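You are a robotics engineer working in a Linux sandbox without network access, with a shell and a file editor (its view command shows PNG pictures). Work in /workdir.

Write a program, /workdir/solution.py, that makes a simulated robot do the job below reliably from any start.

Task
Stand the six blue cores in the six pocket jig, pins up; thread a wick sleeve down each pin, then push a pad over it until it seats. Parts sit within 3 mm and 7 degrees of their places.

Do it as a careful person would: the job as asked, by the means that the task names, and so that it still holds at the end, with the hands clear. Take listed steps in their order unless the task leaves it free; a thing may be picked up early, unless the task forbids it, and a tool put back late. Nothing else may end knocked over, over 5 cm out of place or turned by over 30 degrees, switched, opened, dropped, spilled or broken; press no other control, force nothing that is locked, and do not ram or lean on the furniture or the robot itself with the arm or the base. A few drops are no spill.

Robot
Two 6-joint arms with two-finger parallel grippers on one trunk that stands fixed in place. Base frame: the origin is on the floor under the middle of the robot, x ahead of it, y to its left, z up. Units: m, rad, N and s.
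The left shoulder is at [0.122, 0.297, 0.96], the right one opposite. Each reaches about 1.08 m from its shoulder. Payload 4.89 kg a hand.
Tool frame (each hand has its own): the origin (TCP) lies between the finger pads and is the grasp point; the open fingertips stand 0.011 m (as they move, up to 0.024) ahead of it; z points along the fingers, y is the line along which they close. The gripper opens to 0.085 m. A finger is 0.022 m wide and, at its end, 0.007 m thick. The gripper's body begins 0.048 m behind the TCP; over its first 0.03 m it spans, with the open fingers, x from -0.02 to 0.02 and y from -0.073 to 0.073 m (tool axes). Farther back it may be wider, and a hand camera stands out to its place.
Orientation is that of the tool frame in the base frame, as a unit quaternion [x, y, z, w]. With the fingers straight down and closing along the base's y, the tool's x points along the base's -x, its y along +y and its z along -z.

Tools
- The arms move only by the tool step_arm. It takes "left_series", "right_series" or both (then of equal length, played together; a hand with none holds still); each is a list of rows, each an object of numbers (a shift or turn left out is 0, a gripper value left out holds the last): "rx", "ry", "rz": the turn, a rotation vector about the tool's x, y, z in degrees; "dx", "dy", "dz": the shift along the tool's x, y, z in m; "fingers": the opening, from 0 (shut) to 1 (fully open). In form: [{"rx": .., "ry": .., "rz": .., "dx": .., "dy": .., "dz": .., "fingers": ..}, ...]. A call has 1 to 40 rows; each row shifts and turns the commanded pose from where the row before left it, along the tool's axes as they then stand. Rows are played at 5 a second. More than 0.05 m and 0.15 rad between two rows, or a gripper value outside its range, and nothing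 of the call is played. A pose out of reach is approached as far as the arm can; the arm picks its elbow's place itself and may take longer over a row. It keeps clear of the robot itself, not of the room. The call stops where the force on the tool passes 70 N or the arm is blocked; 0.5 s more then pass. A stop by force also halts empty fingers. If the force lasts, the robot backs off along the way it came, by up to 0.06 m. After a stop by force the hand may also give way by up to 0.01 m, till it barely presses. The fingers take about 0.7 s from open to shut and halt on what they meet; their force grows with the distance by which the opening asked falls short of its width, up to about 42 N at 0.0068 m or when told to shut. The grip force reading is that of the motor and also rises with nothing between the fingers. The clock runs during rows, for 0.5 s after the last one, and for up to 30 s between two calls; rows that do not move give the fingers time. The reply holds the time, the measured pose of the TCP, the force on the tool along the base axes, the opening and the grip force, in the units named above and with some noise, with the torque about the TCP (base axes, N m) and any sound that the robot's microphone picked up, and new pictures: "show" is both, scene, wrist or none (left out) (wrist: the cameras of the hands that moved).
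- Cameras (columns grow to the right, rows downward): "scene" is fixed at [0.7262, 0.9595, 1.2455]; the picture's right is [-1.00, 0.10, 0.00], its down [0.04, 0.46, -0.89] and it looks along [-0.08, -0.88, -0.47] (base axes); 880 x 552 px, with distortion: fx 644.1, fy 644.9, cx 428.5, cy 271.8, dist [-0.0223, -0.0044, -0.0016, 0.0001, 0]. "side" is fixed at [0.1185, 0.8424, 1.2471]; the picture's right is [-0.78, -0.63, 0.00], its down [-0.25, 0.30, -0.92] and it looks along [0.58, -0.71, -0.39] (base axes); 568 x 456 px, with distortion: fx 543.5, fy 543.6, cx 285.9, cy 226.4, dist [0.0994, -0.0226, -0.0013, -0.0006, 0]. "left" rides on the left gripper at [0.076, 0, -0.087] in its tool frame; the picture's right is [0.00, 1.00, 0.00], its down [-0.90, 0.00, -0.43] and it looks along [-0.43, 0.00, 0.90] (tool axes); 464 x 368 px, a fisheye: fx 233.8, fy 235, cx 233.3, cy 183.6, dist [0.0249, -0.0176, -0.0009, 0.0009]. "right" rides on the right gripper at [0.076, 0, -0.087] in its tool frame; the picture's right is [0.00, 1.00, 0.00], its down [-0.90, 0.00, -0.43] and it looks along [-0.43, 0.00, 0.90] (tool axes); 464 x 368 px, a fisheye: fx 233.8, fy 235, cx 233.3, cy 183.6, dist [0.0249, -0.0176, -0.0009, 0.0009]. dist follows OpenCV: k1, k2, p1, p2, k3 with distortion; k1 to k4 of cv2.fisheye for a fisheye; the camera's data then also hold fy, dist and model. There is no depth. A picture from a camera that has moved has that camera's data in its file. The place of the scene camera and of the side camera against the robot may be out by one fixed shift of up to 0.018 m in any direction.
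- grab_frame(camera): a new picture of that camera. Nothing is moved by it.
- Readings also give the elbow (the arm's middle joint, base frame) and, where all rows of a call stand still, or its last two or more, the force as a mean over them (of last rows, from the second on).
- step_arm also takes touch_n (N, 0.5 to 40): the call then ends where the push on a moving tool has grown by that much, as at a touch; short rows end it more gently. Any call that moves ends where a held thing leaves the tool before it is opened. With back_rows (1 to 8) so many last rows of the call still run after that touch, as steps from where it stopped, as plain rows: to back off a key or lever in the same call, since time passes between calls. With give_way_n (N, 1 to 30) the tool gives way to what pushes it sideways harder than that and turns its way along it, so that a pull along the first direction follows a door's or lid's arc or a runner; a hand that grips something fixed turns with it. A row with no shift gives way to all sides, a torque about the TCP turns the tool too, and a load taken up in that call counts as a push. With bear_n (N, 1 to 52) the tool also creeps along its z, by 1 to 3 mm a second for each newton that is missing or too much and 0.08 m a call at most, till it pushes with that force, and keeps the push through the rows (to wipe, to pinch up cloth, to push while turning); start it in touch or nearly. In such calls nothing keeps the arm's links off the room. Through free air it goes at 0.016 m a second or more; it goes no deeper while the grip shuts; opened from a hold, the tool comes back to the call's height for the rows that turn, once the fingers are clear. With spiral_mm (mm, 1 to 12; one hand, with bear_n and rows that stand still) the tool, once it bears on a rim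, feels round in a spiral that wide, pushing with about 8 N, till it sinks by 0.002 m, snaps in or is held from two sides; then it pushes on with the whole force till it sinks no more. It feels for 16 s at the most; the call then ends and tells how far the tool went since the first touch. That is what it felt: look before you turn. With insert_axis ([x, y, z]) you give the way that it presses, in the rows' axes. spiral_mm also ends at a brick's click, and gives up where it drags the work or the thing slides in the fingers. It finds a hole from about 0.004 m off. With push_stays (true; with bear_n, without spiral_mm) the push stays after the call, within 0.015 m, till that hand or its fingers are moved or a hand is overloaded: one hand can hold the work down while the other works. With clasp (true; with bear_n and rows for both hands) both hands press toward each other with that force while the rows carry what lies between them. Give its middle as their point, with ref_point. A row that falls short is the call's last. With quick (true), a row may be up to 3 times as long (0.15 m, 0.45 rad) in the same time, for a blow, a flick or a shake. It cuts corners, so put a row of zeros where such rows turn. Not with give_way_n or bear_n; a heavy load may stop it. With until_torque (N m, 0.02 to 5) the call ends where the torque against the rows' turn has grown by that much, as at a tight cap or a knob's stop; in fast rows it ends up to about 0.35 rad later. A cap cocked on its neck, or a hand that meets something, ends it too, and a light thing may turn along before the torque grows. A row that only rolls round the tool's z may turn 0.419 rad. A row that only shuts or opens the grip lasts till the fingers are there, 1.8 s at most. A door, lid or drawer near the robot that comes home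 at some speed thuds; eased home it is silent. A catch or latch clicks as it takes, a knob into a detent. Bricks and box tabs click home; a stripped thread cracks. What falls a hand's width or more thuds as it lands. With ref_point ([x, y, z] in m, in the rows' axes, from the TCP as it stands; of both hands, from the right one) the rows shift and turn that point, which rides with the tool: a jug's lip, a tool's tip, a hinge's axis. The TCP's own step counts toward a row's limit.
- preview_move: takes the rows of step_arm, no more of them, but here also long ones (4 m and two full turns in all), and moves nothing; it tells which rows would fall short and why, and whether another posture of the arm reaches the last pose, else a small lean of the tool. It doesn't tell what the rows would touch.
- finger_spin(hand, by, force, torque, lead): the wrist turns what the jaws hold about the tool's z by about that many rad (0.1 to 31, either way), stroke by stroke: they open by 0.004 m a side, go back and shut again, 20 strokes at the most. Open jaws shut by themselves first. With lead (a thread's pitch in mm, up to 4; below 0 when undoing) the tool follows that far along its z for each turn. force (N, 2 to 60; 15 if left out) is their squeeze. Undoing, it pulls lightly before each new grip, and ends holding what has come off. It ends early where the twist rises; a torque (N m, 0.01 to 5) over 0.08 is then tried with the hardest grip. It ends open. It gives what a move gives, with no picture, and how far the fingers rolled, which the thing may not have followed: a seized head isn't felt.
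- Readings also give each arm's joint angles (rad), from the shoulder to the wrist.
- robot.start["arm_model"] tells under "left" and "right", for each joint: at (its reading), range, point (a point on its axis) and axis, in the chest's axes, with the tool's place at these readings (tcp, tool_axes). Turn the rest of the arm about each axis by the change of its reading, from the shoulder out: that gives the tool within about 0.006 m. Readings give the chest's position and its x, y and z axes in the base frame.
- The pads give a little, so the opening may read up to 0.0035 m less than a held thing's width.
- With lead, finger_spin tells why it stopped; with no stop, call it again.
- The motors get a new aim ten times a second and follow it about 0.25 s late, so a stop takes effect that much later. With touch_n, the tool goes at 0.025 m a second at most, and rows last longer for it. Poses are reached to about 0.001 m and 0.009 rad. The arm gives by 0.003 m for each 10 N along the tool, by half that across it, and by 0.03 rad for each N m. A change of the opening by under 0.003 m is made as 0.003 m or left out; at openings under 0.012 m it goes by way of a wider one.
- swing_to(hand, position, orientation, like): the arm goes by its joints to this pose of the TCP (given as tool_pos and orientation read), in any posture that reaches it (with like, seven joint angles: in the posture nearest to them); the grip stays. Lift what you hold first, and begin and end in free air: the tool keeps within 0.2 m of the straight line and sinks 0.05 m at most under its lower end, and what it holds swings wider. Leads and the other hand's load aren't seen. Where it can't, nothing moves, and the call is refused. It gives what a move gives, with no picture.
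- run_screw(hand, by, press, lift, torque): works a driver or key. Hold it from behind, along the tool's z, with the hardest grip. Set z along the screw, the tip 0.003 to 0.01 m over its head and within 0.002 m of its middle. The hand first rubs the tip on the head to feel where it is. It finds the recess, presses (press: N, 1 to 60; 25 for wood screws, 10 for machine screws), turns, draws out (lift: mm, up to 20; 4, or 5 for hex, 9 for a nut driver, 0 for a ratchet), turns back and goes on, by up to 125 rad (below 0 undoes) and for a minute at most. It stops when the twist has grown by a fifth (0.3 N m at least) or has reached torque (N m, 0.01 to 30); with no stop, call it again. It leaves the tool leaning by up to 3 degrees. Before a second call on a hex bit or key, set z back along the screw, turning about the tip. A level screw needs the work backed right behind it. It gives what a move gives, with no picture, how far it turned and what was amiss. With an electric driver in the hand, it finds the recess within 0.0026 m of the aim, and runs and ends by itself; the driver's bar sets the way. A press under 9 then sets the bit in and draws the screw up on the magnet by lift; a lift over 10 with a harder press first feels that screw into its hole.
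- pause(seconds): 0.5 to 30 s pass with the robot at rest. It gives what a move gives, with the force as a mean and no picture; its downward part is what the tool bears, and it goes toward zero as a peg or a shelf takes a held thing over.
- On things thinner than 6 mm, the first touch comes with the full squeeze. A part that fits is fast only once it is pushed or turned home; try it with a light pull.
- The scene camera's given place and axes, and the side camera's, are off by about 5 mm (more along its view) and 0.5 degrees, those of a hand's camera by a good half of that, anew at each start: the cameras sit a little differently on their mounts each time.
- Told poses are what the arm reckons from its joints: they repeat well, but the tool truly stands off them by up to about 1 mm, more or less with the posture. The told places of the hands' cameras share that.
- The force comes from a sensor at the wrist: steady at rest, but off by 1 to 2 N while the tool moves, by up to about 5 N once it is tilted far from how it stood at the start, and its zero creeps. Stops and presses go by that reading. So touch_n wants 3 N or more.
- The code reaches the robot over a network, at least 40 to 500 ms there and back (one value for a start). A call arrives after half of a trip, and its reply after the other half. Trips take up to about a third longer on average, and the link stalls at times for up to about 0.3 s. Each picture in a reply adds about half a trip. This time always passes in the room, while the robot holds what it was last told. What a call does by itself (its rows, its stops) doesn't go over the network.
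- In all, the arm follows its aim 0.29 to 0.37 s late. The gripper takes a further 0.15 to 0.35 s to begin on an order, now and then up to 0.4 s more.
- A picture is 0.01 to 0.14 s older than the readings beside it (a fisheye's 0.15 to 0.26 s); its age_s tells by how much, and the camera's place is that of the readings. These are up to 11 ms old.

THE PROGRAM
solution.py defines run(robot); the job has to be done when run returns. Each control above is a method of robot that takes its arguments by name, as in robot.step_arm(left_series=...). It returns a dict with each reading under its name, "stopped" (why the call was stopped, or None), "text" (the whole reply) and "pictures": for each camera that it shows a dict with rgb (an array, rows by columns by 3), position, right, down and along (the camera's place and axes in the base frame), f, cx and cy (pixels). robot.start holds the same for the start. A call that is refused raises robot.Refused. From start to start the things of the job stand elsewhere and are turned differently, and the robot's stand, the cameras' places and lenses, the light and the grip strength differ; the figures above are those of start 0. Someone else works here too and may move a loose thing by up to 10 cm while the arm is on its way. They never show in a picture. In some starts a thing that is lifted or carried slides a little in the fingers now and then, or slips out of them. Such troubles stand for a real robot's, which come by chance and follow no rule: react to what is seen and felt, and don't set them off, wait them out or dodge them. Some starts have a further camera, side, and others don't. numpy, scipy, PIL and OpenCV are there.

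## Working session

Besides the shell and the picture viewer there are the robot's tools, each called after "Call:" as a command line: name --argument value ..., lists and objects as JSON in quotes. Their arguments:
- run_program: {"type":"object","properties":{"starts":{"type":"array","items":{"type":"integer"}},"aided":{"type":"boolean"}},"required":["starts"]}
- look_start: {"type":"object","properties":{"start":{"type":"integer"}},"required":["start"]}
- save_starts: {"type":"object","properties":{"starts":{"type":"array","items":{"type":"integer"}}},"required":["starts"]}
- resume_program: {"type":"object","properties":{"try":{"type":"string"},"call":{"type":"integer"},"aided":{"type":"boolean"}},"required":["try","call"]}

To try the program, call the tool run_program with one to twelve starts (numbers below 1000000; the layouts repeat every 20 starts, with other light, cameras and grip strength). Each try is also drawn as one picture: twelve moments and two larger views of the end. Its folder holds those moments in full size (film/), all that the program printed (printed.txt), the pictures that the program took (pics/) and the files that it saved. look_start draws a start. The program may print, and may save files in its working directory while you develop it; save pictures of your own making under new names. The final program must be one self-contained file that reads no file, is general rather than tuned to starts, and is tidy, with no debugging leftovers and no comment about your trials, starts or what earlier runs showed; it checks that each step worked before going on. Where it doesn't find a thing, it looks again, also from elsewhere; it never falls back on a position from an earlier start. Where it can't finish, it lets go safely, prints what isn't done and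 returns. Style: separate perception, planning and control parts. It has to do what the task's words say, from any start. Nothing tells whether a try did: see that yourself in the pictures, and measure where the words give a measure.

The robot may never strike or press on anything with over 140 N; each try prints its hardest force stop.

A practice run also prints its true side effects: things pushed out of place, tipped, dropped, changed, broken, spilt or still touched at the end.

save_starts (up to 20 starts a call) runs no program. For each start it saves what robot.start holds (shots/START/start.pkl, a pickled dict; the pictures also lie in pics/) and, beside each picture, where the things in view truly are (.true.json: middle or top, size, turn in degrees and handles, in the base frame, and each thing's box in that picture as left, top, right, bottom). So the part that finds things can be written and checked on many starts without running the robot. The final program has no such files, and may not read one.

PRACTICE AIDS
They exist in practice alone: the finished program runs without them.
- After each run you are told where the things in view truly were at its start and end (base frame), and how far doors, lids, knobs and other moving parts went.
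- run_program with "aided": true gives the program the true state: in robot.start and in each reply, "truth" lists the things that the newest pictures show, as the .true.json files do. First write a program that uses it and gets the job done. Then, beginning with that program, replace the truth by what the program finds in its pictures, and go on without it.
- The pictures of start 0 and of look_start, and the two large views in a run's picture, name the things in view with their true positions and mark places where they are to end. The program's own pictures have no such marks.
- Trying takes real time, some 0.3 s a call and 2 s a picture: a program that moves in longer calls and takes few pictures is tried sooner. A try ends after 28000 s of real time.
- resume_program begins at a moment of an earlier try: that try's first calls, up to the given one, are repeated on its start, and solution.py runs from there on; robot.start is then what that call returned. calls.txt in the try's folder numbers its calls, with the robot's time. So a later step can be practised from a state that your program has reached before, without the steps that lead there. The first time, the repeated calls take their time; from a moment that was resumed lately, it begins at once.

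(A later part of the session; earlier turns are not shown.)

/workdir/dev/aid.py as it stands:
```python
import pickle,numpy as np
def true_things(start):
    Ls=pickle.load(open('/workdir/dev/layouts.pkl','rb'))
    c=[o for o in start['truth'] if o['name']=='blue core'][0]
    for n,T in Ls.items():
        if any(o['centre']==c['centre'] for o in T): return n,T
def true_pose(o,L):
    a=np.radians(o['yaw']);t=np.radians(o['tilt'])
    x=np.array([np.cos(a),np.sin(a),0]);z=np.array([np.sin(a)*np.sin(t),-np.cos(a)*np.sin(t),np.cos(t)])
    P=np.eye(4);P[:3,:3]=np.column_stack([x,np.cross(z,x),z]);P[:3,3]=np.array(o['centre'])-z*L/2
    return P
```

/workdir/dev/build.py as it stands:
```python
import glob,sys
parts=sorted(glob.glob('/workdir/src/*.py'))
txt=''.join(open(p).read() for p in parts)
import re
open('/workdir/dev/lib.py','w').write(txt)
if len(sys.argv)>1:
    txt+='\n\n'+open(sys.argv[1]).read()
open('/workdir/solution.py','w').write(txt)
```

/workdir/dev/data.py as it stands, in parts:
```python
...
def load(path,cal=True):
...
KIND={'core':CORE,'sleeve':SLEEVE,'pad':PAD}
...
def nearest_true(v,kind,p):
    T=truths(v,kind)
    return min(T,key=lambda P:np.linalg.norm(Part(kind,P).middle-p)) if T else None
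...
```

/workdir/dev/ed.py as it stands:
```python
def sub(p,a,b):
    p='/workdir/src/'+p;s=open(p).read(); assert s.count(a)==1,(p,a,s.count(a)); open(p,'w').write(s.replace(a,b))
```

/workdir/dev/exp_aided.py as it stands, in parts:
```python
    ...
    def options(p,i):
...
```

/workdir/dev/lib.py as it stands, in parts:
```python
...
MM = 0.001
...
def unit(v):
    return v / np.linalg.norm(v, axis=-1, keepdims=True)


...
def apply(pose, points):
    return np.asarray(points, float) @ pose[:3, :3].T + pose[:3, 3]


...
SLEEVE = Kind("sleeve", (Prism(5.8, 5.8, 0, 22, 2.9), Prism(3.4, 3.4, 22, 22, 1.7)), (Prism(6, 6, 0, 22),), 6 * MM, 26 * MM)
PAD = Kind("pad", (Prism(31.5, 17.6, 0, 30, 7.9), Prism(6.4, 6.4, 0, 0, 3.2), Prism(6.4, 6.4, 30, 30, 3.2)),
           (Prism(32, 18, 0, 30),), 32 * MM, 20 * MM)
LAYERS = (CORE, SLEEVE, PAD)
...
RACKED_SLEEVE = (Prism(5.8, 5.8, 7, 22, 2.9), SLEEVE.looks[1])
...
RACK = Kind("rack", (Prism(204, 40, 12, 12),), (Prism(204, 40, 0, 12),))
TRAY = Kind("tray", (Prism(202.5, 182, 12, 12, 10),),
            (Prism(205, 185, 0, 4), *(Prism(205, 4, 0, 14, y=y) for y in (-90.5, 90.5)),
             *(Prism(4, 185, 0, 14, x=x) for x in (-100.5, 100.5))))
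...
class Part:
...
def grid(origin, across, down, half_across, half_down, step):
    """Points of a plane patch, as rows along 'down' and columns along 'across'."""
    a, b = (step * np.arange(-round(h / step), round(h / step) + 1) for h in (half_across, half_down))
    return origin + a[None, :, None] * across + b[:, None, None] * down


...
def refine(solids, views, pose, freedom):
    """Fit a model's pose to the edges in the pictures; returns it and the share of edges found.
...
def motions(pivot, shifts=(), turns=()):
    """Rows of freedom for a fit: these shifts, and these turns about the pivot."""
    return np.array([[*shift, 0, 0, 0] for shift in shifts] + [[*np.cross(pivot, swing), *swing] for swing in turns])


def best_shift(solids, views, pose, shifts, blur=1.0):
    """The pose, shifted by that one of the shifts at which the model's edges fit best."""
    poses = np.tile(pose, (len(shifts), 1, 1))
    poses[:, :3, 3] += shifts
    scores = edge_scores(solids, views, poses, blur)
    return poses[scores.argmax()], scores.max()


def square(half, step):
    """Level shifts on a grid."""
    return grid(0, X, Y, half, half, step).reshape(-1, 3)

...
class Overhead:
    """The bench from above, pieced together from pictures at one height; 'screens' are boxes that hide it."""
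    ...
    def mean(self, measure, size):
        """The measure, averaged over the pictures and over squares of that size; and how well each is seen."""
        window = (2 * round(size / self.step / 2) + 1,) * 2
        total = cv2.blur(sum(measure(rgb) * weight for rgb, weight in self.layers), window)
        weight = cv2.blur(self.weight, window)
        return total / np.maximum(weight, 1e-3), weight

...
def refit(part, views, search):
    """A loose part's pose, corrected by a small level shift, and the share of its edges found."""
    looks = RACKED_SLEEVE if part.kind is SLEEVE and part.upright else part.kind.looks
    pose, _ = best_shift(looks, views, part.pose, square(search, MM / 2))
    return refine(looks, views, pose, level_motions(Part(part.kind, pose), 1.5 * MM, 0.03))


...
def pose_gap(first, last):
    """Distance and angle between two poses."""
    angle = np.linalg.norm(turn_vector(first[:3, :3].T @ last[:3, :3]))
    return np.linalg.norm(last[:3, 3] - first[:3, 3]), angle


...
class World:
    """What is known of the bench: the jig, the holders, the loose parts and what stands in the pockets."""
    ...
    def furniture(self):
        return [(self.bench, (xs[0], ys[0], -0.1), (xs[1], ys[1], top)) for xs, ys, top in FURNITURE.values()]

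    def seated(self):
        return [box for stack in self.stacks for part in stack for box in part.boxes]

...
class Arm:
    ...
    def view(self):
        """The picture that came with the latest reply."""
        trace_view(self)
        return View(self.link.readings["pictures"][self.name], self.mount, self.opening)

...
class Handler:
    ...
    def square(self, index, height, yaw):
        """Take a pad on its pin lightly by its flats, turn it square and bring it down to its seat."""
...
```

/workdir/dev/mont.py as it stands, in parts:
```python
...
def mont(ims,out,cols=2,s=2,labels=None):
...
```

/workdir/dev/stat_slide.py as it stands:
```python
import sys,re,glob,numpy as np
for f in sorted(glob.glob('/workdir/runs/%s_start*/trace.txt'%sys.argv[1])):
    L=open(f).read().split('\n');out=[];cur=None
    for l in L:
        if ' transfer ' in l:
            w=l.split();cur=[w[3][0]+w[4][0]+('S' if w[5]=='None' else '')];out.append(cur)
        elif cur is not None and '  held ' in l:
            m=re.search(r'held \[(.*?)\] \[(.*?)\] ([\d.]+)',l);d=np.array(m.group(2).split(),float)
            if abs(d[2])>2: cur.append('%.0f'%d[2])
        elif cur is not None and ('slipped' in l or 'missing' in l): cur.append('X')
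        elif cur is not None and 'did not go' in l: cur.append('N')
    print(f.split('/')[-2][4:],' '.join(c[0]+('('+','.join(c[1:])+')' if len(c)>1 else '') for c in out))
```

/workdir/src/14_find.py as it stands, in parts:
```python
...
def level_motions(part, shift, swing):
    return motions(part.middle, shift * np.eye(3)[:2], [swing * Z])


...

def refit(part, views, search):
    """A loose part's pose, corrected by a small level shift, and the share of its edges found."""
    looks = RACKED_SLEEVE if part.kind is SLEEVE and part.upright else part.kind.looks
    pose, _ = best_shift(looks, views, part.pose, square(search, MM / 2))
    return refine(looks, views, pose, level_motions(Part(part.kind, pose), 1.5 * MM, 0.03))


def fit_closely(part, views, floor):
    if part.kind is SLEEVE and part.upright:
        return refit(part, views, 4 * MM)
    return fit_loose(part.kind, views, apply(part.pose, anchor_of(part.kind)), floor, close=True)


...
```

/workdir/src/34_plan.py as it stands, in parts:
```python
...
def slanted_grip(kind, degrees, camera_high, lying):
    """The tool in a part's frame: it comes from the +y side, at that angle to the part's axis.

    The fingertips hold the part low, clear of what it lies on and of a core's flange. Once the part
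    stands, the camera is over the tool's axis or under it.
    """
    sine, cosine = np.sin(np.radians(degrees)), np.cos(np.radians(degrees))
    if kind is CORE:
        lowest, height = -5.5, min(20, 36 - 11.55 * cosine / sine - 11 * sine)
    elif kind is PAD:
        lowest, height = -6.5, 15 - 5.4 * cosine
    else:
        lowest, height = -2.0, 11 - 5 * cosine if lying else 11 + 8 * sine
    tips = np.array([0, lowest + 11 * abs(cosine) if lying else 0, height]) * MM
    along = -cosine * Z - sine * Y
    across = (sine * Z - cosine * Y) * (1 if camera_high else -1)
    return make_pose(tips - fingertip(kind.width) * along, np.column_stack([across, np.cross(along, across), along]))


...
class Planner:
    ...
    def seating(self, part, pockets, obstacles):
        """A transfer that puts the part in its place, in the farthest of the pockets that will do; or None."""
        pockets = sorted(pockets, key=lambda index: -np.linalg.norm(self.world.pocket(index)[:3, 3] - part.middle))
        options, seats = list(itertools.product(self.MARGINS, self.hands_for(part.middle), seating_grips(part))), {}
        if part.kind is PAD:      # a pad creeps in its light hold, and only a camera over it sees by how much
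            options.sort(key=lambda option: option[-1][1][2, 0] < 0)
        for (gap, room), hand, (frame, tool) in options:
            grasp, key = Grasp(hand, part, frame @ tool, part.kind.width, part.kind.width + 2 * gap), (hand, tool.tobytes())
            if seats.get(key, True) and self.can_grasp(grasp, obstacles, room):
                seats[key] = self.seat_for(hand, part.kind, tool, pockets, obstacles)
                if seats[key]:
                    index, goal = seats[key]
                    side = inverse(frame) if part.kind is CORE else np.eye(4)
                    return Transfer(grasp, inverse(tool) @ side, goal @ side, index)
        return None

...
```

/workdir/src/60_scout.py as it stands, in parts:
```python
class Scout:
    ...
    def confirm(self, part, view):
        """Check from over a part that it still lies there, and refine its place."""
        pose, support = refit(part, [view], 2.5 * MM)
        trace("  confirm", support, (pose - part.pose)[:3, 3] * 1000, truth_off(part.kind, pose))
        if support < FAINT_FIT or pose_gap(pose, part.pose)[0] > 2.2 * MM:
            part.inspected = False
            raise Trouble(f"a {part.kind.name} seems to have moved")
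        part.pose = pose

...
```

```bash
cd /workdir/dev; python3 stat_slide.py 018; cat stat_pad.py; python3 stat_pad.py 018 | head -80; cat t_plan.py
```

```text
start0 prS prS cl(3) cl cl cl cl cl sl sl sl sl sl sl pr pr pr(4) pr pr prS(X) prS pl
start11 cl cl cl cl cl cl sl sl sl sr sr sr pl(5) pl pr pl(4) pr pr pr
start13 prS(3) cl cl cl cl cl cl sl sl sl(X) sl sl sr pl(2,13,X) pr pr(5) pr(X) pr pr(4) pr(4,6,5) sl plS(3) pl
start14 plS prS(5) cl cl cl cl cl clS cr sl sl sl sl sl sl pl pl pl(4) pr pr pr pr pr pr(3,3)
start22 plS cl cl cl cl cl cl sl sr sr sr sr sr pl pl pl(3) pl pr(6) pr
start25 cl cl cl(4) cl cl clS cl sl sl sl sl sr sr(X) sr pl pr pr(3) pr pr pr
start3 prS prS cl cl cl cl clS cl clS cl sl sl sl sl sl sl pl pr(7) pr pr pr pr(3)
start6 cl cl cl clS cl clS cl(4,N) cl clS cl sl sl sl sl sr sr pl(5) pl pr pr pr pr(N) pr
start8 cl cl cl cl cl cl cl sl sl sl sr sr sr pl pl pr(6) pr pr
start9 plS prS cl cl cl cl clS cl clS cl sl sl sl sl sl sl pl pr pr pr pr(3,4) prS(2) pl
from data import *
import re
for r in sorted(glob.glob('/workdir/runs/%s_start*'%sys.argv[1])):
    V,M,J=load(r);mv=[l for l in open(r+'/moves.txt')]
    for k,v in enumerate(V):
        if v.tag=='lifted pad' and V[k+1].tag.startswith('entry pad'):
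            o=[]
            for w in (V[k-1],v,V[k+1]):
                P=nearest_true(w,PAD,w.tool[:3,3]-(Z*0.04 if w is V[k-1] else 0))
                tool=shifted(w.tool,-Z*0.04) if w is V[k-1] else w.tool
                if P is None: o.append(None);continue
                m=apply(inverse(tool),Part(PAD,P).middle)*1000
                o.append(m if np.linalg.norm(m)<40 else None)
            if o[1] is None or o[2] is None: continue
            L=[l for l in mv if abs(float(l.split()[1])-V[k+1].time)<0.06 or abs(float(l.split()[1])-v.time)<0.06]
            F=[re.findall(r'\] [\d.]+ ([-\d.]+)',l)[0] for l in L]
            swing=np.degrees(pose_gap(v.tool,V[k+1].tool)[1])
            d=o[2]-o[1]
            print(r.split('/')[-1][4:],v.hand[0],'lift',o[1].round(1),'d',d.round(1),'%.1f'%(v.opening*1000),F,'swing %.0f'%swing,'dt %.0f'%(V[k+1].time-v.time),'zup %.2f'%(v.tool[2,0]),'***'*int(np.linalg.norm(d)>2.3))
start0 r lift [ 5.6  0.3 19.6] d [-3.1 -0.7  1.3] 28.7 ['2.2', '1.3'] swing 180 dt 7 zup -0.71 ***
start0 r lift [ 4.7  0.4 22.2] d [ 0.7 -0.7  0.9] 29.7 ['1.9', '1.7'] swing 146 dt 7 zup -0.71 
start0 r lift [ 4.6  0.3 19.8] d [-1.  -0.8  0.6] 30.4 ['1.5', '1.6'] swing 180 dt 7 zup -0.71 
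start0 l lift [-4.2 -1.2 19. ] d [ 2.5  1.8 -1.1] 30.4 ['1.3', '2.0'] swing 180 dt 8 zup 0.71 ***
start11 l lift [ 3.3  0.2 20.6] d [-0.9  1.  -0.8] 28.4 ['1.7', '1.5'] swing 154 dt 7 zup -0.58 
start11 r lift [ 3.2 -0.5 20.8] d [0.  1.4 0.2] 30.4 ['1.8', '1.8'] swing 179 dt 7 zup -0.70 
start11 r lift [ 5.4 -0.  18.8] d [-0.8  0.8  1.9] 28.8 ['1.1', '1.7'] swing 160 dt 7 zup -0.71 
start11 r lift [ 4.1 -0.1 21.9] d [-0.2  0.8  0.5] 28.4 ['1.0', '0.9'] swing 153 dt 7 zup -0.70 
start13 r lift [ 3.4 -0.2 20.2] d [ 0.3  1.5 -0.8] 30.4 ['0.9', '1.2'] swing 145 dt 9 zup -0.71 
start13 r lift [ 5.3  1.  22. ] d [ 1.1 -0.4  3.9] 30.1 ['1.1', '1.6'] swing 90 dt 7 zup -0.71 ***
start13 r lift [ 3.6  0.5 20.7] d [ 0.6  0.6 -0.6] 30.4 ['1.0', '1.3'] swing 162 dt 8 zup -0.70 
start13 l lift [ 6.2  0.1 19. ] d [-1.3  1.7 -0.2] 30.8 ['1.4', '1.1'] swing 180 dt 7 zup -0.71 
start14 l lift [ 5.2  0.6 18.9] d [-1.5  0.3  0.4] 30.5 ['0.8', '0.8'] swing 157 dt 8 zup -0.71 
start14 l lift [ 8.2  0.4 22. ] d [-1.2  1.   1.1] 30.5 ['1.0', '1.6'] swing 179 dt 7 zup -0.71 
start14 r lift [ 2.  -0.4 20.8] d [ 0.8  1.9 -0.2] 30.7 ['0.9', '0.3'] swing 173 dt 8 zup -0.71 
start14 r lift [ 4.8  0.6 18.7] d [-0.8  0.7  0.8] 30.7 ['1.0', '1.6'] swing 118 dt 8 zup -0.64 
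start14 r lift [ 3.6  1.4 20.2] d [0.  0.1 0.7] 30.5 ['1.2', '1.7'] swing 90 dt 7 zup -0.71 
start14 r lift [ 6.9 -0.3 21.8] d [0.4 1.7 1.6] 30.5 ['0.5', '0.8'] swing 179 dt 8 zup -0.70 ***
start22 l lift [ 4.2 -0.2 19.6] d [-1.2  0.5 -0.2] 30.4 ['1.6', '1.3'] swing 150 dt 8 zup -0.71 
start22 l lift [ 2.3 -0.2 20.4] d [-0.6  0.8 -1.5] 31.3 ['1.9', '1.9'] swing 113 dt 7 zup -0.71 
start22 l lift [ 5.9 -0.4 22.1] d [0.1 0.6 0.3] 30.4 ['1.9', '1.2'] swing 154 dt 7 zup -0.70 
start22 r lift [ 3.5  0.4 23.7] d [-2.  -0.1  6.9] 30.4 ['2.3', '0.9'] swing 96 dt 8 zup -0.70 ***
start22 r lift [ 3.4  0.2 19.8] d [-0.8  0.2 -1. ] 29.9 ['0.8', '0.3'] swing 113 dt 9 zup -0.71 
start25 r lift [ 6.1  0.2 22.8] d [ 0.5 -1.1  2. ] 30.7 ['0.7', '0.7'] swing 171 dt 8 zup -0.71 
start25 r lift [ 4.5 -0.1 21.8] d [ 0.6 -1.   1.2] 30.0 ['0.9', '1.5'] swing 176 dt 8 zup -0.71 
start25 r lift [ 4.7 -0.7 21.6] d [ 0.9 -1.1 -0.2] 30.7 ['0.7', '1.4'] swing 98 dt 13 zup -0.71 
start25 r lift [ 3.3 -0.  21.1] d [ 1.  -1.4 -0.4] 30.4 ['0.7', '0.9'] swing 163 dt 9 zup -0.71 
start3 l lift [ 4.7  0.1 20.4] d [-1.2  0.5 -0.1] 30.2 ['0.9', '0.8'] swing 117 dt 8 zup -0.71 
start3 r lift [ 4.5 -0.3 22.2] d [0.9 0.1 3.1] 30.2 ['1.0', '0.3'] swing 110 dt 7 zup -0.65 ***
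start3 r lift [ 5.6  0.4 21.9] d [-0.2 -0.4  0.1] 31.0 ['2.0', '1.9'] swing 167 dt 8 zup -0.71 
start3 r lift [ 4.3 -0.2 21. ] d [-0.3 -0.4 -0.5] 30.2 ['1.4', '1.3'] swing 180 dt 8 zup -0.71 
start6 l lift [ 5.3  0.3 23.7] d [1.4 0.5 2.6] 30.7 ['2.1', '1.8'] swing 178 dt 7 zup -0.72 ***
start6 l lift [ 2.7  0.6 21.7] d [1.6 0.3 0.3] 28.4 ['1.7', '1.2'] swing 147 dt 6 zup -0.71 
start6 r lift [ 3.8  0.4 21.1] d [0.5 0.  0.5] 29.3 ['1.0', '1.4'] swing 107 dt 12 zup -0.70 
start6 r lift [ 5.4 -0.2 21.5] d [ 1.  -0.4  0.2] 28.7 ['1.3', '1.9'] swing 159 dt 7 zup -0.72 
start6 r lift [ 5.   0.3 21.2] d [ 0.2 -0.7  0.2] 28.4 ['1.5', '1.1'] swing 152 dt 9 zup -0.71 
start6 r lift [ 4.8  0.7 19.9] d [ 0.  -1.1  0.1] 28.4 ['0.6', '1.0'] swing 97 dt 14 zup -0.70 
start6 r lift [ 3.8 -1.1 20.1] d [1.  0.9 0.3] 28.7 ['1.6', '1.4'] swing 150 dt 8 zup -0.71 
start8 l lift [ 4.  -1.  20.3] d [-0.8  1.  -1.7] 30.5 ['1.2', '1.0'] swing 111 dt 7 zup -0.70 
start8 r lift [ 3.  -0.4 21.3] d [1.2 0.6 2.4] 30.7 ['2.3', '1.0'] swing 128 dt 11 zup -0.65 ***
start8 r lift [ 1.3 -0.1 20.8] d [ 0.4 -0.8 -0.5] 30.0 ['1.1', '1.4'] swing 93 dt 7 zup -0.71 
start8 r lift [ 3.8  0.4 20.2] d [-0.8 -0.5 -0.7] 30.5 ['0.1', '0.2'] swing 123 dt 8 zup -0.71 
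start9 l lift [ 4.9  0.1 22.8] d [-1.2  0.3  0.2] 30.4 ['1.4', '1.1'] swing 179 dt 7 zup -0.72 
start9 r lift [ 4.   0.9 21.6] d [ 0.4 -0.9  0.8] 30.7 ['0.6', '0.3'] swing 175 dt 8 zup -0.71 
start9 r lift [ 5.2  0.4 19.6] d [ 0.8 -0.4  0.4] 28.7 ['0.8', '1.4'] swing 152 dt 8 zup -0.71 
start9 r lift [ 2.5  1.1 19.8] d [ 2.  -1.  -0.4] 29.9 ['0.6', '0.7'] swing 173 dt 8 zup -0.71 
import sys,time;sys.path.insert(0,'/workdir/dev')
from data import *
from aid import *
Ls=pickle.load(open('/workdir/dev/layouts.pkl','rb'))
K={'blue core':CORE,'long wick sleeve':SLEEVE,'bored pad':PAD}
def world_of(n):
    J={h:c[2] for h,c in pickle.load(open(survey_dir(n)+'/log.pkl','rb'))['cal'].items()};j=np.round(J['left'][:3,3]/0.01)*0.01;j[2]=0.786
    W=World();W.jig=jig_pose(j,np.pi/2)
    W.loose=[Part(K[o['name']],true_pose(o,K[o['name']].length)) for o in Ls[n] if o['name'] in K]
    C=sorted([p for p in W.loose if p.kind is CORE],key=lambda p:p.pose[0,2])
    mid=np.mean([p.middle for p in C],0);a=np.arctan2(*(np.mean([p.middle for p in C[:3]],0)-mid)[1::-1])
    W.holders['tray']=Part(TRAY,make_pose([*mid[:2],0.76],turn(Z*a)))
    S=[p for p in W.loose if p.kind is SLEEVE];mid=np.mean([p.middle for p in S],0)
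    W.holders['rack']=Part(RACK,make_pose([*mid[:2],0.76],S[0].pose[:3,:3]))
    return W
def seen_world(n):
    J,L=pickle.load(open('/workdir/dev/cal_cache/world%d.pkl'%n,'rb'));W=World();W.jig=J;KK={k.name:k for k in(*LAYERS,RACK,TRAY)}
    for k,p in L:
        if KK[k] in LAYERS: W.loose.append(Part(KK[k],p))
        else: W.holders[KK[k]]=Part(KK[k],p)
    return W
if __name__=='__main__':
  for n in map(int,sys.argv[1:]) if len(sys.argv)>1 else range(20):
    W=seen_world(n);st=pickle.load(open('shots/%d/start.pkl'%n,'rb'));kin={h:Kinematics(st,h) for h in HANDS}
    P=Planner(W,kin);line=[];t0=time.time()
    pads=[p for p in W.loose if p.kind is PAD]
    for p in pads:
        if not P.seating(p,range(6),W.obstacles(pads,True)):
            T=P.shifting(p,range(6));line.append('early%s:%s'%((apply(inverse(W.bench),p.middle)*1000).round()[:2],T and (T.grasp.hand[0],round(T.grasp.width*1000),np.degrees(T.grasp.skew),(T.grasp.pose[:3,2]).round(2),round((T.grasp.opening-T.grasp.width)*500,1),(apply(inverse(W.bench),Part(PAD,T.goal).middle)*1000).round()[:2])))
            if T: p.pose=T.goal
    for kind in LAYERS:
      line.append('|')
      while W.waiting(kind):
        C=sorted([p for p in W.loose if p.kind is kind],key=lambda p:-p.middle[1])
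        T=P.next_transfer(kind)
        if T is None: line.append('STUCK%s'%[(apply(inverse(W.bench),p.middle)*1000).round() for p in C]);break
        g=T.grasp;p=g.part;lean=np.degrees(np.arccos(abs(g.tool[2,2])))
        tool=T.goal@inverse(T.held);above=shifted(tool,Z*(0.04 if T.pocket is None else ENTRY_HEIGHT[kind]-(T.goal[2,3]-W.jig[2,3])))
        W.loose.remove(p);path=plan_path(Body(kin[g.hand],g.width,Part(kind,T.held),0.3),shifted(g.pose,Z*HOVER),above,W.transit_obstacles());W.loose.append(p)
        line.append('%s%s:%d%s%s%s'%(g.hand[0],'S' if T.pocket is None else T.pocket,round(lean),'h' if tool[2,0]>0.05 else '','!'*(int(g.opening-g.width<0.008)+int(g.opening-g.width<0.006)),'' if path else 'NOPATH'))
        if T.pocket is None: p.pose=T.goal
        else: W.loose.remove(p);W.stacks[T.pocket].append(Part(kind,W.pocket(T.pocket)@make_pose(Z*kind.seat)))
    pr=[P.over_pocket(i,0.05,0.008,[(0,),(180,)],HANDS) for i in range(6)]
    sq=[P.over_pocket(i,0.038,0.034,[(y+60,y) for y in(90,-90)],HANDS) for i in range(6)]
    f=lambda o:'-' if o is None else o[0][0]+'%d'%round(np.degrees(np.arccos(-o[1][0][2,2])))
    print(n,W.jig[0,3].round(2),' '.join(line),'NOPRESS'*(None in pr+sq),'%.0fs'%(time.time()-t0),flush=True)
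```

```bash
cd /workdir/dev; cp -r ../src ../old/src_020; cat > t_confirm.py <<'E'
from data import *
import re
def across_fit(part, view, search, prior):
    looks = RACKED_SLEEVE if part.kind is SLEEVE and part.upright else part.kind.looks
    sight = unit(part.middle - view.eye); right = unit(np.cross(view.pose[:3,1], sight)); down = np.cross(sight, right)
    pose,_ = best_shift(looks,[view],part.pose,grid(0,right,down,search,search,MM/2).reshape(-1,3))
    return refine(looks,[view],pose,motions(part.middle,(prior*right,prior*down),[0.03*Z]))
R={}
for r in sorted(glob.glob('/workdir/runs/01[78]_start*')):
    d=pickle.load(open(r+'/log.pkl','rb'));V,M,J=load(r)
    cnt={float(l.split()[1]):int(l.split()[0]) for l in open(r+'/moves.txt')}
    for v in V:
        if not v.tag.startswith('hover'): continue
        kind=KIND[v.tag.split()[1]];st=d['states'][cnt[v.time]-1]
        parts=[Part(KIND[k],p) for k,p,i in st['loose'] if k==kind.name]
        if not parts: continue
        tip=apply(v.tool,0.02*Z)-0.04*Z
        p=min(parts,key=lambda p:np.linalg.norm(p.middle-tip))
        T=nearest_true(v,kind,p.middle)
        if T is None: continue
        tm=Part(kind,T).middle
        if np.linalg.norm(tm-p.middle)>0.008: continue
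        res=[(p.pose,0),refit(p,[v],2.5*MM),across_fit(p,v,2*MM,MM),across_fit(p,v,0.01*MM,MM)]
        R.setdefault(kind.name,[]).append([[*((Part(kind,P).middle-tm)@v.tool[:3,:3]*1000),(Part(kind,P).middle-tm)[2]*1000,s,pose_gap(P,p.pose)[0]*1000] for P,s in res])
for k,a in R.items():
    a=np.array(a);print(k,len(a))
    for i,n in enumerate(['none','level','across','across0']):
        print('  ',n,'mean',a[:,i,:4].mean(0),'sd',a[:,i,:4].std(0),'max',np.abs(a[:,i,:4]).max(0),'sup',np.percentile(a[:,i,4],[0,5,50]),'move',np.percentile(a[:,i,5],[50,95,100]))
E
python3 t_confirm.py
```

```text
pad 113
   none mean [ 0.03  0.05 -0.12  0.09] sd [0.54 0.59 0.54 0.49] max [1.27 1.27 1.7  1.7 ] sup [0. 0. 0.] move [0. 0. 0.]
   level mean [-0.28 -0.06  0.23  0.09] sd [0.69 0.66 0.79 0.49] max [1.78 1.7  1.9  1.7 ] sup [0.33 0.43 0.57] move [0.56 1.87 2.57]
   across mean [-0.15 -0.06 -0.16  0.29] sd [0.59 0.67 0.57 0.47] max [1.49 1.69 1.72 1.7 ] sup [0.32 0.43 0.57] move [0.47 1.24 1.58]
   across0 mean [-0.13 -0.06 -0.15  0.27] sd [0.58 0.66 0.56 0.47] max [1.48 1.67 1.72 1.71] sup [0.32 0.43 0.57] move [0.44 1.21 1.5 ]
core 101
   none mean [ 0.05  0.   -0.52  0.48] sd [0.54 0.64 0.64 0.51] max [1.68 1.76 2.26 1.9 ] sup [0. 0. 0.] move [0. 0. 0.]
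   level mean [ 0.42 -0.21 -0.13  0.48] sd [0.81 0.59 0.85 0.51] max [2.22 1.74 3.18 1.9 ] sup [0.44 0.48 0.61] move [0.86 1.83 2.1 ]
   across mean [ 0.41 -0.21 -0.16  0.46] sd [0.71 0.59 0.76 0.51] max [2.05 1.74 2.06 1.94] sup [0.44 0.48 0.61] move [0.74 1.66 2.14]
   across0 mean [ 0.39 -0.19 -0.19  0.46] sd [0.68 0.57 0.74 0.5 ] max [2.03 1.7  2.09 1.92] sup [0.44 0.48 0.6 ] move [0.68 1.49 1.78]
sleeve 86
   none mean [ 0.02 -0.01 -0.17  0.15] sd [0.66 0.44 0.22 0.22] max [1.94 1.77 0.55 0.55] sup [0. 0. 0.] move [0. 0. 0.]
   level mean [ 0.66 -0.03 -0.18  0.15] sd [0.66 0.4  0.23 0.22] max [2.16 1.04 0.66 0.55] sup [0.41 0.45 0.52] move [0.73 1.35 2.05]
   across mean [ 0.5  -0.04  0.07 -0.09] sd [0.62 0.39 0.27 0.27] max [1.98 1.04 0.66 0.66] sup [0.41 0.45 0.51] move [0.66 1.2  2.03]
   across0 mean [ 0.32 -0.01 -0.02 -0.  ] sd [0.65 0.37 0.24 0.25] max [1.97 1.23 0.51 0.51] sup [0.36 0.42 0.5 ] move [0.41 0.71 1.15]
```

```bash
cd /workdir/dev; cat > e1.py <<'E'
from ed import sub
sub('34_plan.py','''        if part.kind is PAD:      # a pad creeps in its light hold, and only a camera over it sees by how much
            options.sort(key=lambda option: option[-1][1][2, 0] < 0)
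''','''        # A pad creeps in its light hold, which only a camera over it sees; the others show best from under the tool.
        options.sort(key=lambda option: (option[-1][1][2, 0] > 0) != (part.kind is PAD))
''')
sub('34_plan.py','lowest, height = -6.5, 15 - 5.4 * cosine','lowest, height = -7.0, 15 - 9 * cosine')
sub('14_find.py','''def fit_closely(''','''def recheck(part, view):
    """A loose part's pose, corrected across the line of sight of one picture, and the share of its edges found."""
    sight = unit(part.middle - view.eye)
    right = unit(np.cross(view.pose[:3, 1], sight))
    down = np.cross(sight, right)
    pose, _ = best_shift(looks_of(part), [view], part.pose, grid(0, right, down, 2.5 * MM, 2.5 * MM, MM / 2).reshape(-1, 3))
    return refine(looks_of(part), [view], pose, motions(part.middle, (MM * right, MM * down), [0.03 * Z]))


def fit_closely(''')
sub('14_find.py','''def refit(part, views, search):
    """A loose part's pose, corrected by a small level shift, and the share of its edges found."""
    looks = RACKED_SLEEVE if part.kind is SLEEVE and part.upright else part.kind.looks
    pose, _ = best_shift(looks, views, part.pose, square(search, MM / 2))
    return refine(looks, views, pose, level_motions(Part(part.kind, pose), 1.5 * MM, 0.03))
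''','''def looks_of(part):
    return RACKED_SLEEVE if part.kind is SLEEVE and part.upright else part.kind.looks


def refit(part, views, search):
    """A loose part's pose, corrected by a small level shift, and the share of its edges found."""
    pose, _ = best_shift(looks_of(part), views, part.pose, square(search, MM / 2))
    return refine(looks_of(part), views, pose, level_motions(Part(part.kind, pose), 1.5 * MM, 0.03))
''')
sub('60_scout.py','pose, support = refit(part, [view], 2.5 * MM)','pose, support = recheck(part, view)')
sub('60_scout.py','pose_gap(pose, part.pose)[0] > 2.2 * MM','pose_gap(pose, part.pose)[0] > 2.6 * MM')
E
python3 e1.py; python3 build.py exp_job.py; cd ..; grep -h "pad width" runs/018_*/trace.txt | awk '{print $5,$6}' | sort | uniq -c | sort -k2,2n -k3,3n | head -60; grep -h -B8 -A3 "did not go" runs/018_start6/trace.txt | cut -c1-170
```

```text
      1 28.0 27.5
      1 28.0 27.7
      1 28.0 28.3
      2 28.0 28.4
      2 28.0 28.7
      1 28.0 28.8
      1 29.02 29.0
      1 29.09 29.6
      7 30.0 28.4
      3 30.0 28.7
      3 30.0 28.8
      1 30.0 29.3
      4 30.0 29.9
      2 30.0 30.0
      1 30.0 30.1
      3 30.0 30.2
     20 30.0 30.4
      6 30.0 30.5
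      9 30.0 30.7
      4 30.0 30.8
      2 30.0 31.0
      1 30.0 31.3
      1 30.0 31.4
508.2 #130   held [0.32 0.31 3.53] [-0.08  0.06 -0.06] 27.5 T:[ 2.2  0.6 -1.7] yaw 90/90 tilt 0/0
508.2 #130   jig 0.54 [ 0.16  0.18 -0.23]
511.4 #131   insert [-0.9  -1.13  3.93] [-1.7, -1.2, -3.0] 27.5
514.5 #132   held [0.31 0.3  3.74] [-0.15  0.03 -0.12] 27.5 T:[ 2.5  0.5 -1.7] yaw 90/90 tilt 0/0
514.5 #132   jig 0.55 [ 0.06  0.29 -0.31]
517.4 #133   insert [-0.46  0.1   5.74] [-0.3, 1.3, -1.0] 27.5
524.9 #134   held [0.33 0.49 3.85] [-0.1  -0.19  3.85] 27.5 T:[-0.6  0.3  0.9] yaw -90/-91 tilt 86/85
529.1 #135   laid -0.28
531.9 #137 SETBACK a core did not go into pocket 5
543.9 #140   inspect core True 3 0.53 T:[ 1.   0.4 -0.9] yaw -90/-90 tilt 86/85 [0.46 0.53 2.21 0.98]
543.9 #140 transfer core left 4 [289.11 152.61  10.05] tool z [ 0.77 -0.03 -0.64] x [-0.64 -0.03 -0.77] 28.0 38.0 [0. 0. 0.]
550.0 #141   confirm 0.46 [0.9  0.21 0.  ] T:[ 0.1  0.3 -0.9] yaw -90/-90 tilt 86/85
--
1319.7 #378   pin 0.8 [ 0.37  0.19 -0.03]
1323.5 #380   held [ 0.26  0.28 -2.2 ] [ 0.13 -0.03  0.16] 28.4 T:[-0.5  0.5  0.4] yaw 101/91 tilt 1/0
1326.1 #381   held [ 0.24  0.29 -2.34] [ 0.14 -0.05  0.2 ] 28.4 T:[-0.3  0.6  1.2] yaw 101/90 tilt 0/0
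1326.1 #381   jig 0.46 [ 0.28 -0.02 -0.1 ]
1326.1 #381   pin 0.75 [ 0.39  0.03 -0.1 ]
1330.0 #383   held [0.28 0.31 1.  ] [ 0.31 -0.08  0.29] 28.4 T:[-0.7  0.4  0.6] yaw 101/90 tilt 1/0
1344.0 #385   held [ 0.3   0.36 -3.04] [-0.05  0.01 -0.03] 28.4 T:[1.1 0.8 1. ] yaw 135/134 tilt 90/89
1348.2 #386   laid -0.23
1351.0 #388 SETBACK a pad did not go into pocket 3
1367.1 #391   inspect pad True 3 0.56 T:[0.6 0.4 0.4] yaw 135/134 tilt 90/90 [0.56 0.59 2.08 0.63]
1367.1 #391 transfer pad right 2 [-499.    135.62    8.73] tool z [ 0.51  0.49 -0.71] x [-0.51 -0.49 -0.71] 32.0 42.0 [0. 0. 0.]
1373.9 #392   confirm 0.52 [0.68 1.5  0.  ] T:[-0.2 -1.   0.4] yaw 135/134 tilt 90/90
```

```bash
cd /workdir; grep -n "SETBACK\|transfer" runs/018_start13/trace.txt | cut -c1-150 | sed -n 8,45p; grep -n "SETBACK" -A1 runs/018_start25/trace.txt | cut -c1-150; cat dev/mont.py dev/aid.py
```

```text
102:379.5 #102 transfer sleeve left 1 [98.29 70.11 16.  ] tool z [ 0.  0. -1.] x [-1.  0.  0.] 6.0 16.0 [0. 0. 0.]
110:407.1 #111 transfer sleeve left 2 [65.15 75.74 16.  ] tool z [ 0.  0. -1.] x [-1. -0.  0.] 6.0 16.0 [0. 0. 0.]
120:445.7 #123 transfer sleeve left 5 [32.01 81.39 16.  ] tool z [ 0.  0. -1.] x [-1.  0.  0.] 6.0 16.0 [0. 0. 0.]
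123:457.3 #127 SETBACK a sleeve has slipped out of the left hand
162:540.7 #147 transfer sleeve left 5 [-1.41 86.41 16.  ] tool z [ 0.  0. -1.] x [-1. -0.  0.] 6.0 16.0 [0. 0. 0.]
170:566.2 #156 transfer sleeve left 4 [-35.2   91.46  16.  ] tool z [ 0.  0. -1.] x [-1.  0.  0.] 6.0 16.0 [0. 0. 0.]
179:611.5 #169 transfer sleeve right 0 [-69.06  96.3   16.  ] tool z [ 0.  0. -1.] x [-1.  0.  0.] 6.0 16.0 [0. 0. 0.]
187:636.8 #178 SETBACK no sleeve is within reach
210:674.4 #188 SETBACK a sleeve is not where it was seen
246:830.8 #223 SETBACK no sleeve is within reach
272:876.5 #234 SETBACK a sleeve is not where it was seen
298:935.7 #248 SETBACK a sleeve is not where it was seen
321:991.8 #262 SETBACK a sleeve is not where it was seen
360:1063.0 #279 SETBACK no sleeve is within reach
383:1107.9 #290 SETBACK a sleeve is not where it was seen
418:1239.0 #319 SETBACK no sleeve is within reach
444:1285.8 #330 SETBACK a sleeve is not where it was seen
472:1356.6 #347 SETBACK no sleeve is within reach
502:1483.6 #376 SETBACK a sleeve is not where it was seen
542:1580.3 #399 SETBACK no sleeve is within reach
565:1624.8 #410 SETBACK a sleeve is not where it was seen
600:1751.3 #439 transfer pad left 0 [ 30.95 -87.09   8.73] tool z [-0.02 -0.71 -0.71] x [ 0.02  0.71 -0.71] 32.0 42.0 [0. 0. 0.]
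610:1793.2 #451 SETBACK the pad is missing from pocket 1
637:1846.0 #464 transfer pad right 5 [-156.06   93.25    8.73] tool z [ 0.45 -0.54 -0.71] x [-0.45  0.54 -0.71] 32.0 42.0 [0. 0. 0.]
651:1910.6 #482 transfer pad right 4 [-158.54  153.02    8.73] tool z [-0.7   0.06 -0.71] x [ 0.7  -0.06 -0.71] 32.0 42.0 [0. 0. 0.]
666:2001.8 #506 transfer pad right 2 [-225.15   88.52    8.73] tool z [ 0.59 -0.39 -0.71] x [-0.59  0.39 -0.71] 32.0 42.0 [0. 0. 0.]
676:2045.9 #518 SETBACK the pad is missing from pocket 3
707:2164.2 #546 transfer pad right 2 [-221.98   86.49    8.73] tool z [ 0.64 -0.3  -0.71] x [-0.64  0.3  -0.71] 32.0 42.0 [0. 0. 0.]
722:2248.2 #568 transfer pad right 1 [-270.76  169.49    9.61] tool z [ 0.73  0.01 -0.68] x [-0.68 -0.   -0.73] 32.0 42.0 [0. 0. 0.]
741:2334.8 #596 transfer pad right 0 [-351.64  104.56    9.56] tool z [ 0.68  0.26 -0.69] x [-0.63 -0.26 -0.73] 32.0 42.0 [0. 0. 0.]
775:2463.2 #637 SETBACK no sleeve is within reach
791:2521.6 #651 SETBACK a sleeve is not where it was seen
830:2580.7 #665 transfer sleeve left 3 [24.05 78.45 14.88] tool z [ 0.04 -0.71 -0.71] x [ 0.04 -0.71  0.71] 6.0 11.0 [0. 0. 0.]
847:2634.4 #681 transfer pad left None [  2.35 -78.22   8.73] tool z [ 0.17 -0.05 -0.98] x [-0.94  0.28 -0.17] 30.0 40.0 [0. 0. 0.]
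856:2673.8 #695 transfer pad left 3 [ 48.73 169.65   8.73] tool z [ 0.71  0.01 -0.71] x [-0.71 -0.01 -0.71] 32.0 42.0 [0. 0. 0.]
167:610.7 #179 SETBACK a sleeve has slipped out of the right hand
168-645.9 #189 holder rack 79.25 0.59
import sys,cv2,numpy as np
def mont(ims,out,cols=2,s=2,labels=None):
    ims=[cv2.resize(i,None,fx=s,fy=s,interpolation=cv2.INTER_CUBIC) if s!=1 else i.copy() for i in ims]
    h=max(i.shape[0] for i in ims);w=max(i.shape[1] for i in ims)
    rows=(len(ims)+cols-1)//cols
    M=np.zeros((rows*h,cols*w,3),np.uint8)
    for k,i in enumerate(ims):
        M[k//cols*h:k//cols*h+i.shape[0],k%cols*w:k%cols*w+i.shape[1]]=i
        if labels: cv2.putText(M,str(labels[k]),(k%cols*w+3,k//cols*h+14),0,0.45,(0,255,255),1)
    cv2.imwrite(out,M)
if __name__=='__main__':
    mont([cv2.imread(f) for f in sys.argv[4:]],sys.argv[1],int(sys.argv[2]),float(sys.argv[3]),[f.split('/')[-1] for f in sys.argv[4:]])
import pickle,numpy as np
def true_things(start):
    Ls=pickle.load(open('/workdir/dev/layouts.pkl','rb'))
    c=[o for o in start['truth'] if o['name']=='blue core'][0]
    for n,T in Ls.items():
        if any(o['centre']==c['centre'] for o in T): return n,T
def true_pose(o,L):
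    a=np.radians(o['yaw']);t=np.radians(o['tilt'])
    x=np.array([np.cos(a),np.sin(a),0]);z=np.array([np.sin(a)*np.sin(t),-np.cos(a)*np.sin(t),np.cos(t)])
    P=np.eye(4);P[:3,:3]=np.column_stack([x,np.cross(z,x),z]);P[:3,3]=np.array(o['centre'])-z*L/2
    return P
```

```bash
cd /workdir/dev; cat > t_lost.py <<'E'
from data import *
from mont import mont
def groups(r,tags=('search',)):
    d=pickle.load(open(r+'/log.pkl','rb'));V,M,J=load(r)
    cnt={float(l.split()[1]):int(l.split()[0]) for l in open(r+'/moves.txt')}
    out=[];cur=None
    for v in V:
        if v.tag.split()[0] in tags:
            if cur is None: cur=[];out.append(cur)
            cur.append(v)
        else: cur=None
    res=[]
    for g in out:
        st=d['states'][cnt[g[-1].time]-1];W=World();W.jig=st['jig'];KK={k.name:k for k in(*LAYERS,RACK,TRAY)}
        W.loose=[Part(KK[k],p,i) for k,p,i in st['loose']];W.holders={KK[k]:Part(KK[k],p) for k,p in st['holders']}
        W.stacks=[[Part(KK[k],p,i) for k,p,i in s] for s in st['stacks']]
        res.append((g,W))
    return res
if __name__=='__main__':
    G=groups('/workdir/runs/018_start13');print([len(g) for g,W in G])
    g,W=G[1];ims=[]
    for h in (3,15):
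        o=Overhead(g,W.jig,W.furniture()+W.seated(),h*MM)
        rgb=np.dstack([o.mean(lambda c:c[...,k],0)[0] for k in (2,1,0)])
        ims.append(np.clip(rgb,0,255).astype(np.uint8)[::-1,::-1].copy())
    mont(ims,'/tmp/a.png',1,1.6)
E
python3 t_lost.py
```

```text
[9, 6, 9, 6, 9, 9, 9, 6, 9, 6, 9, 6, 9, 6, 9, 9, 9, 6, 9]
```

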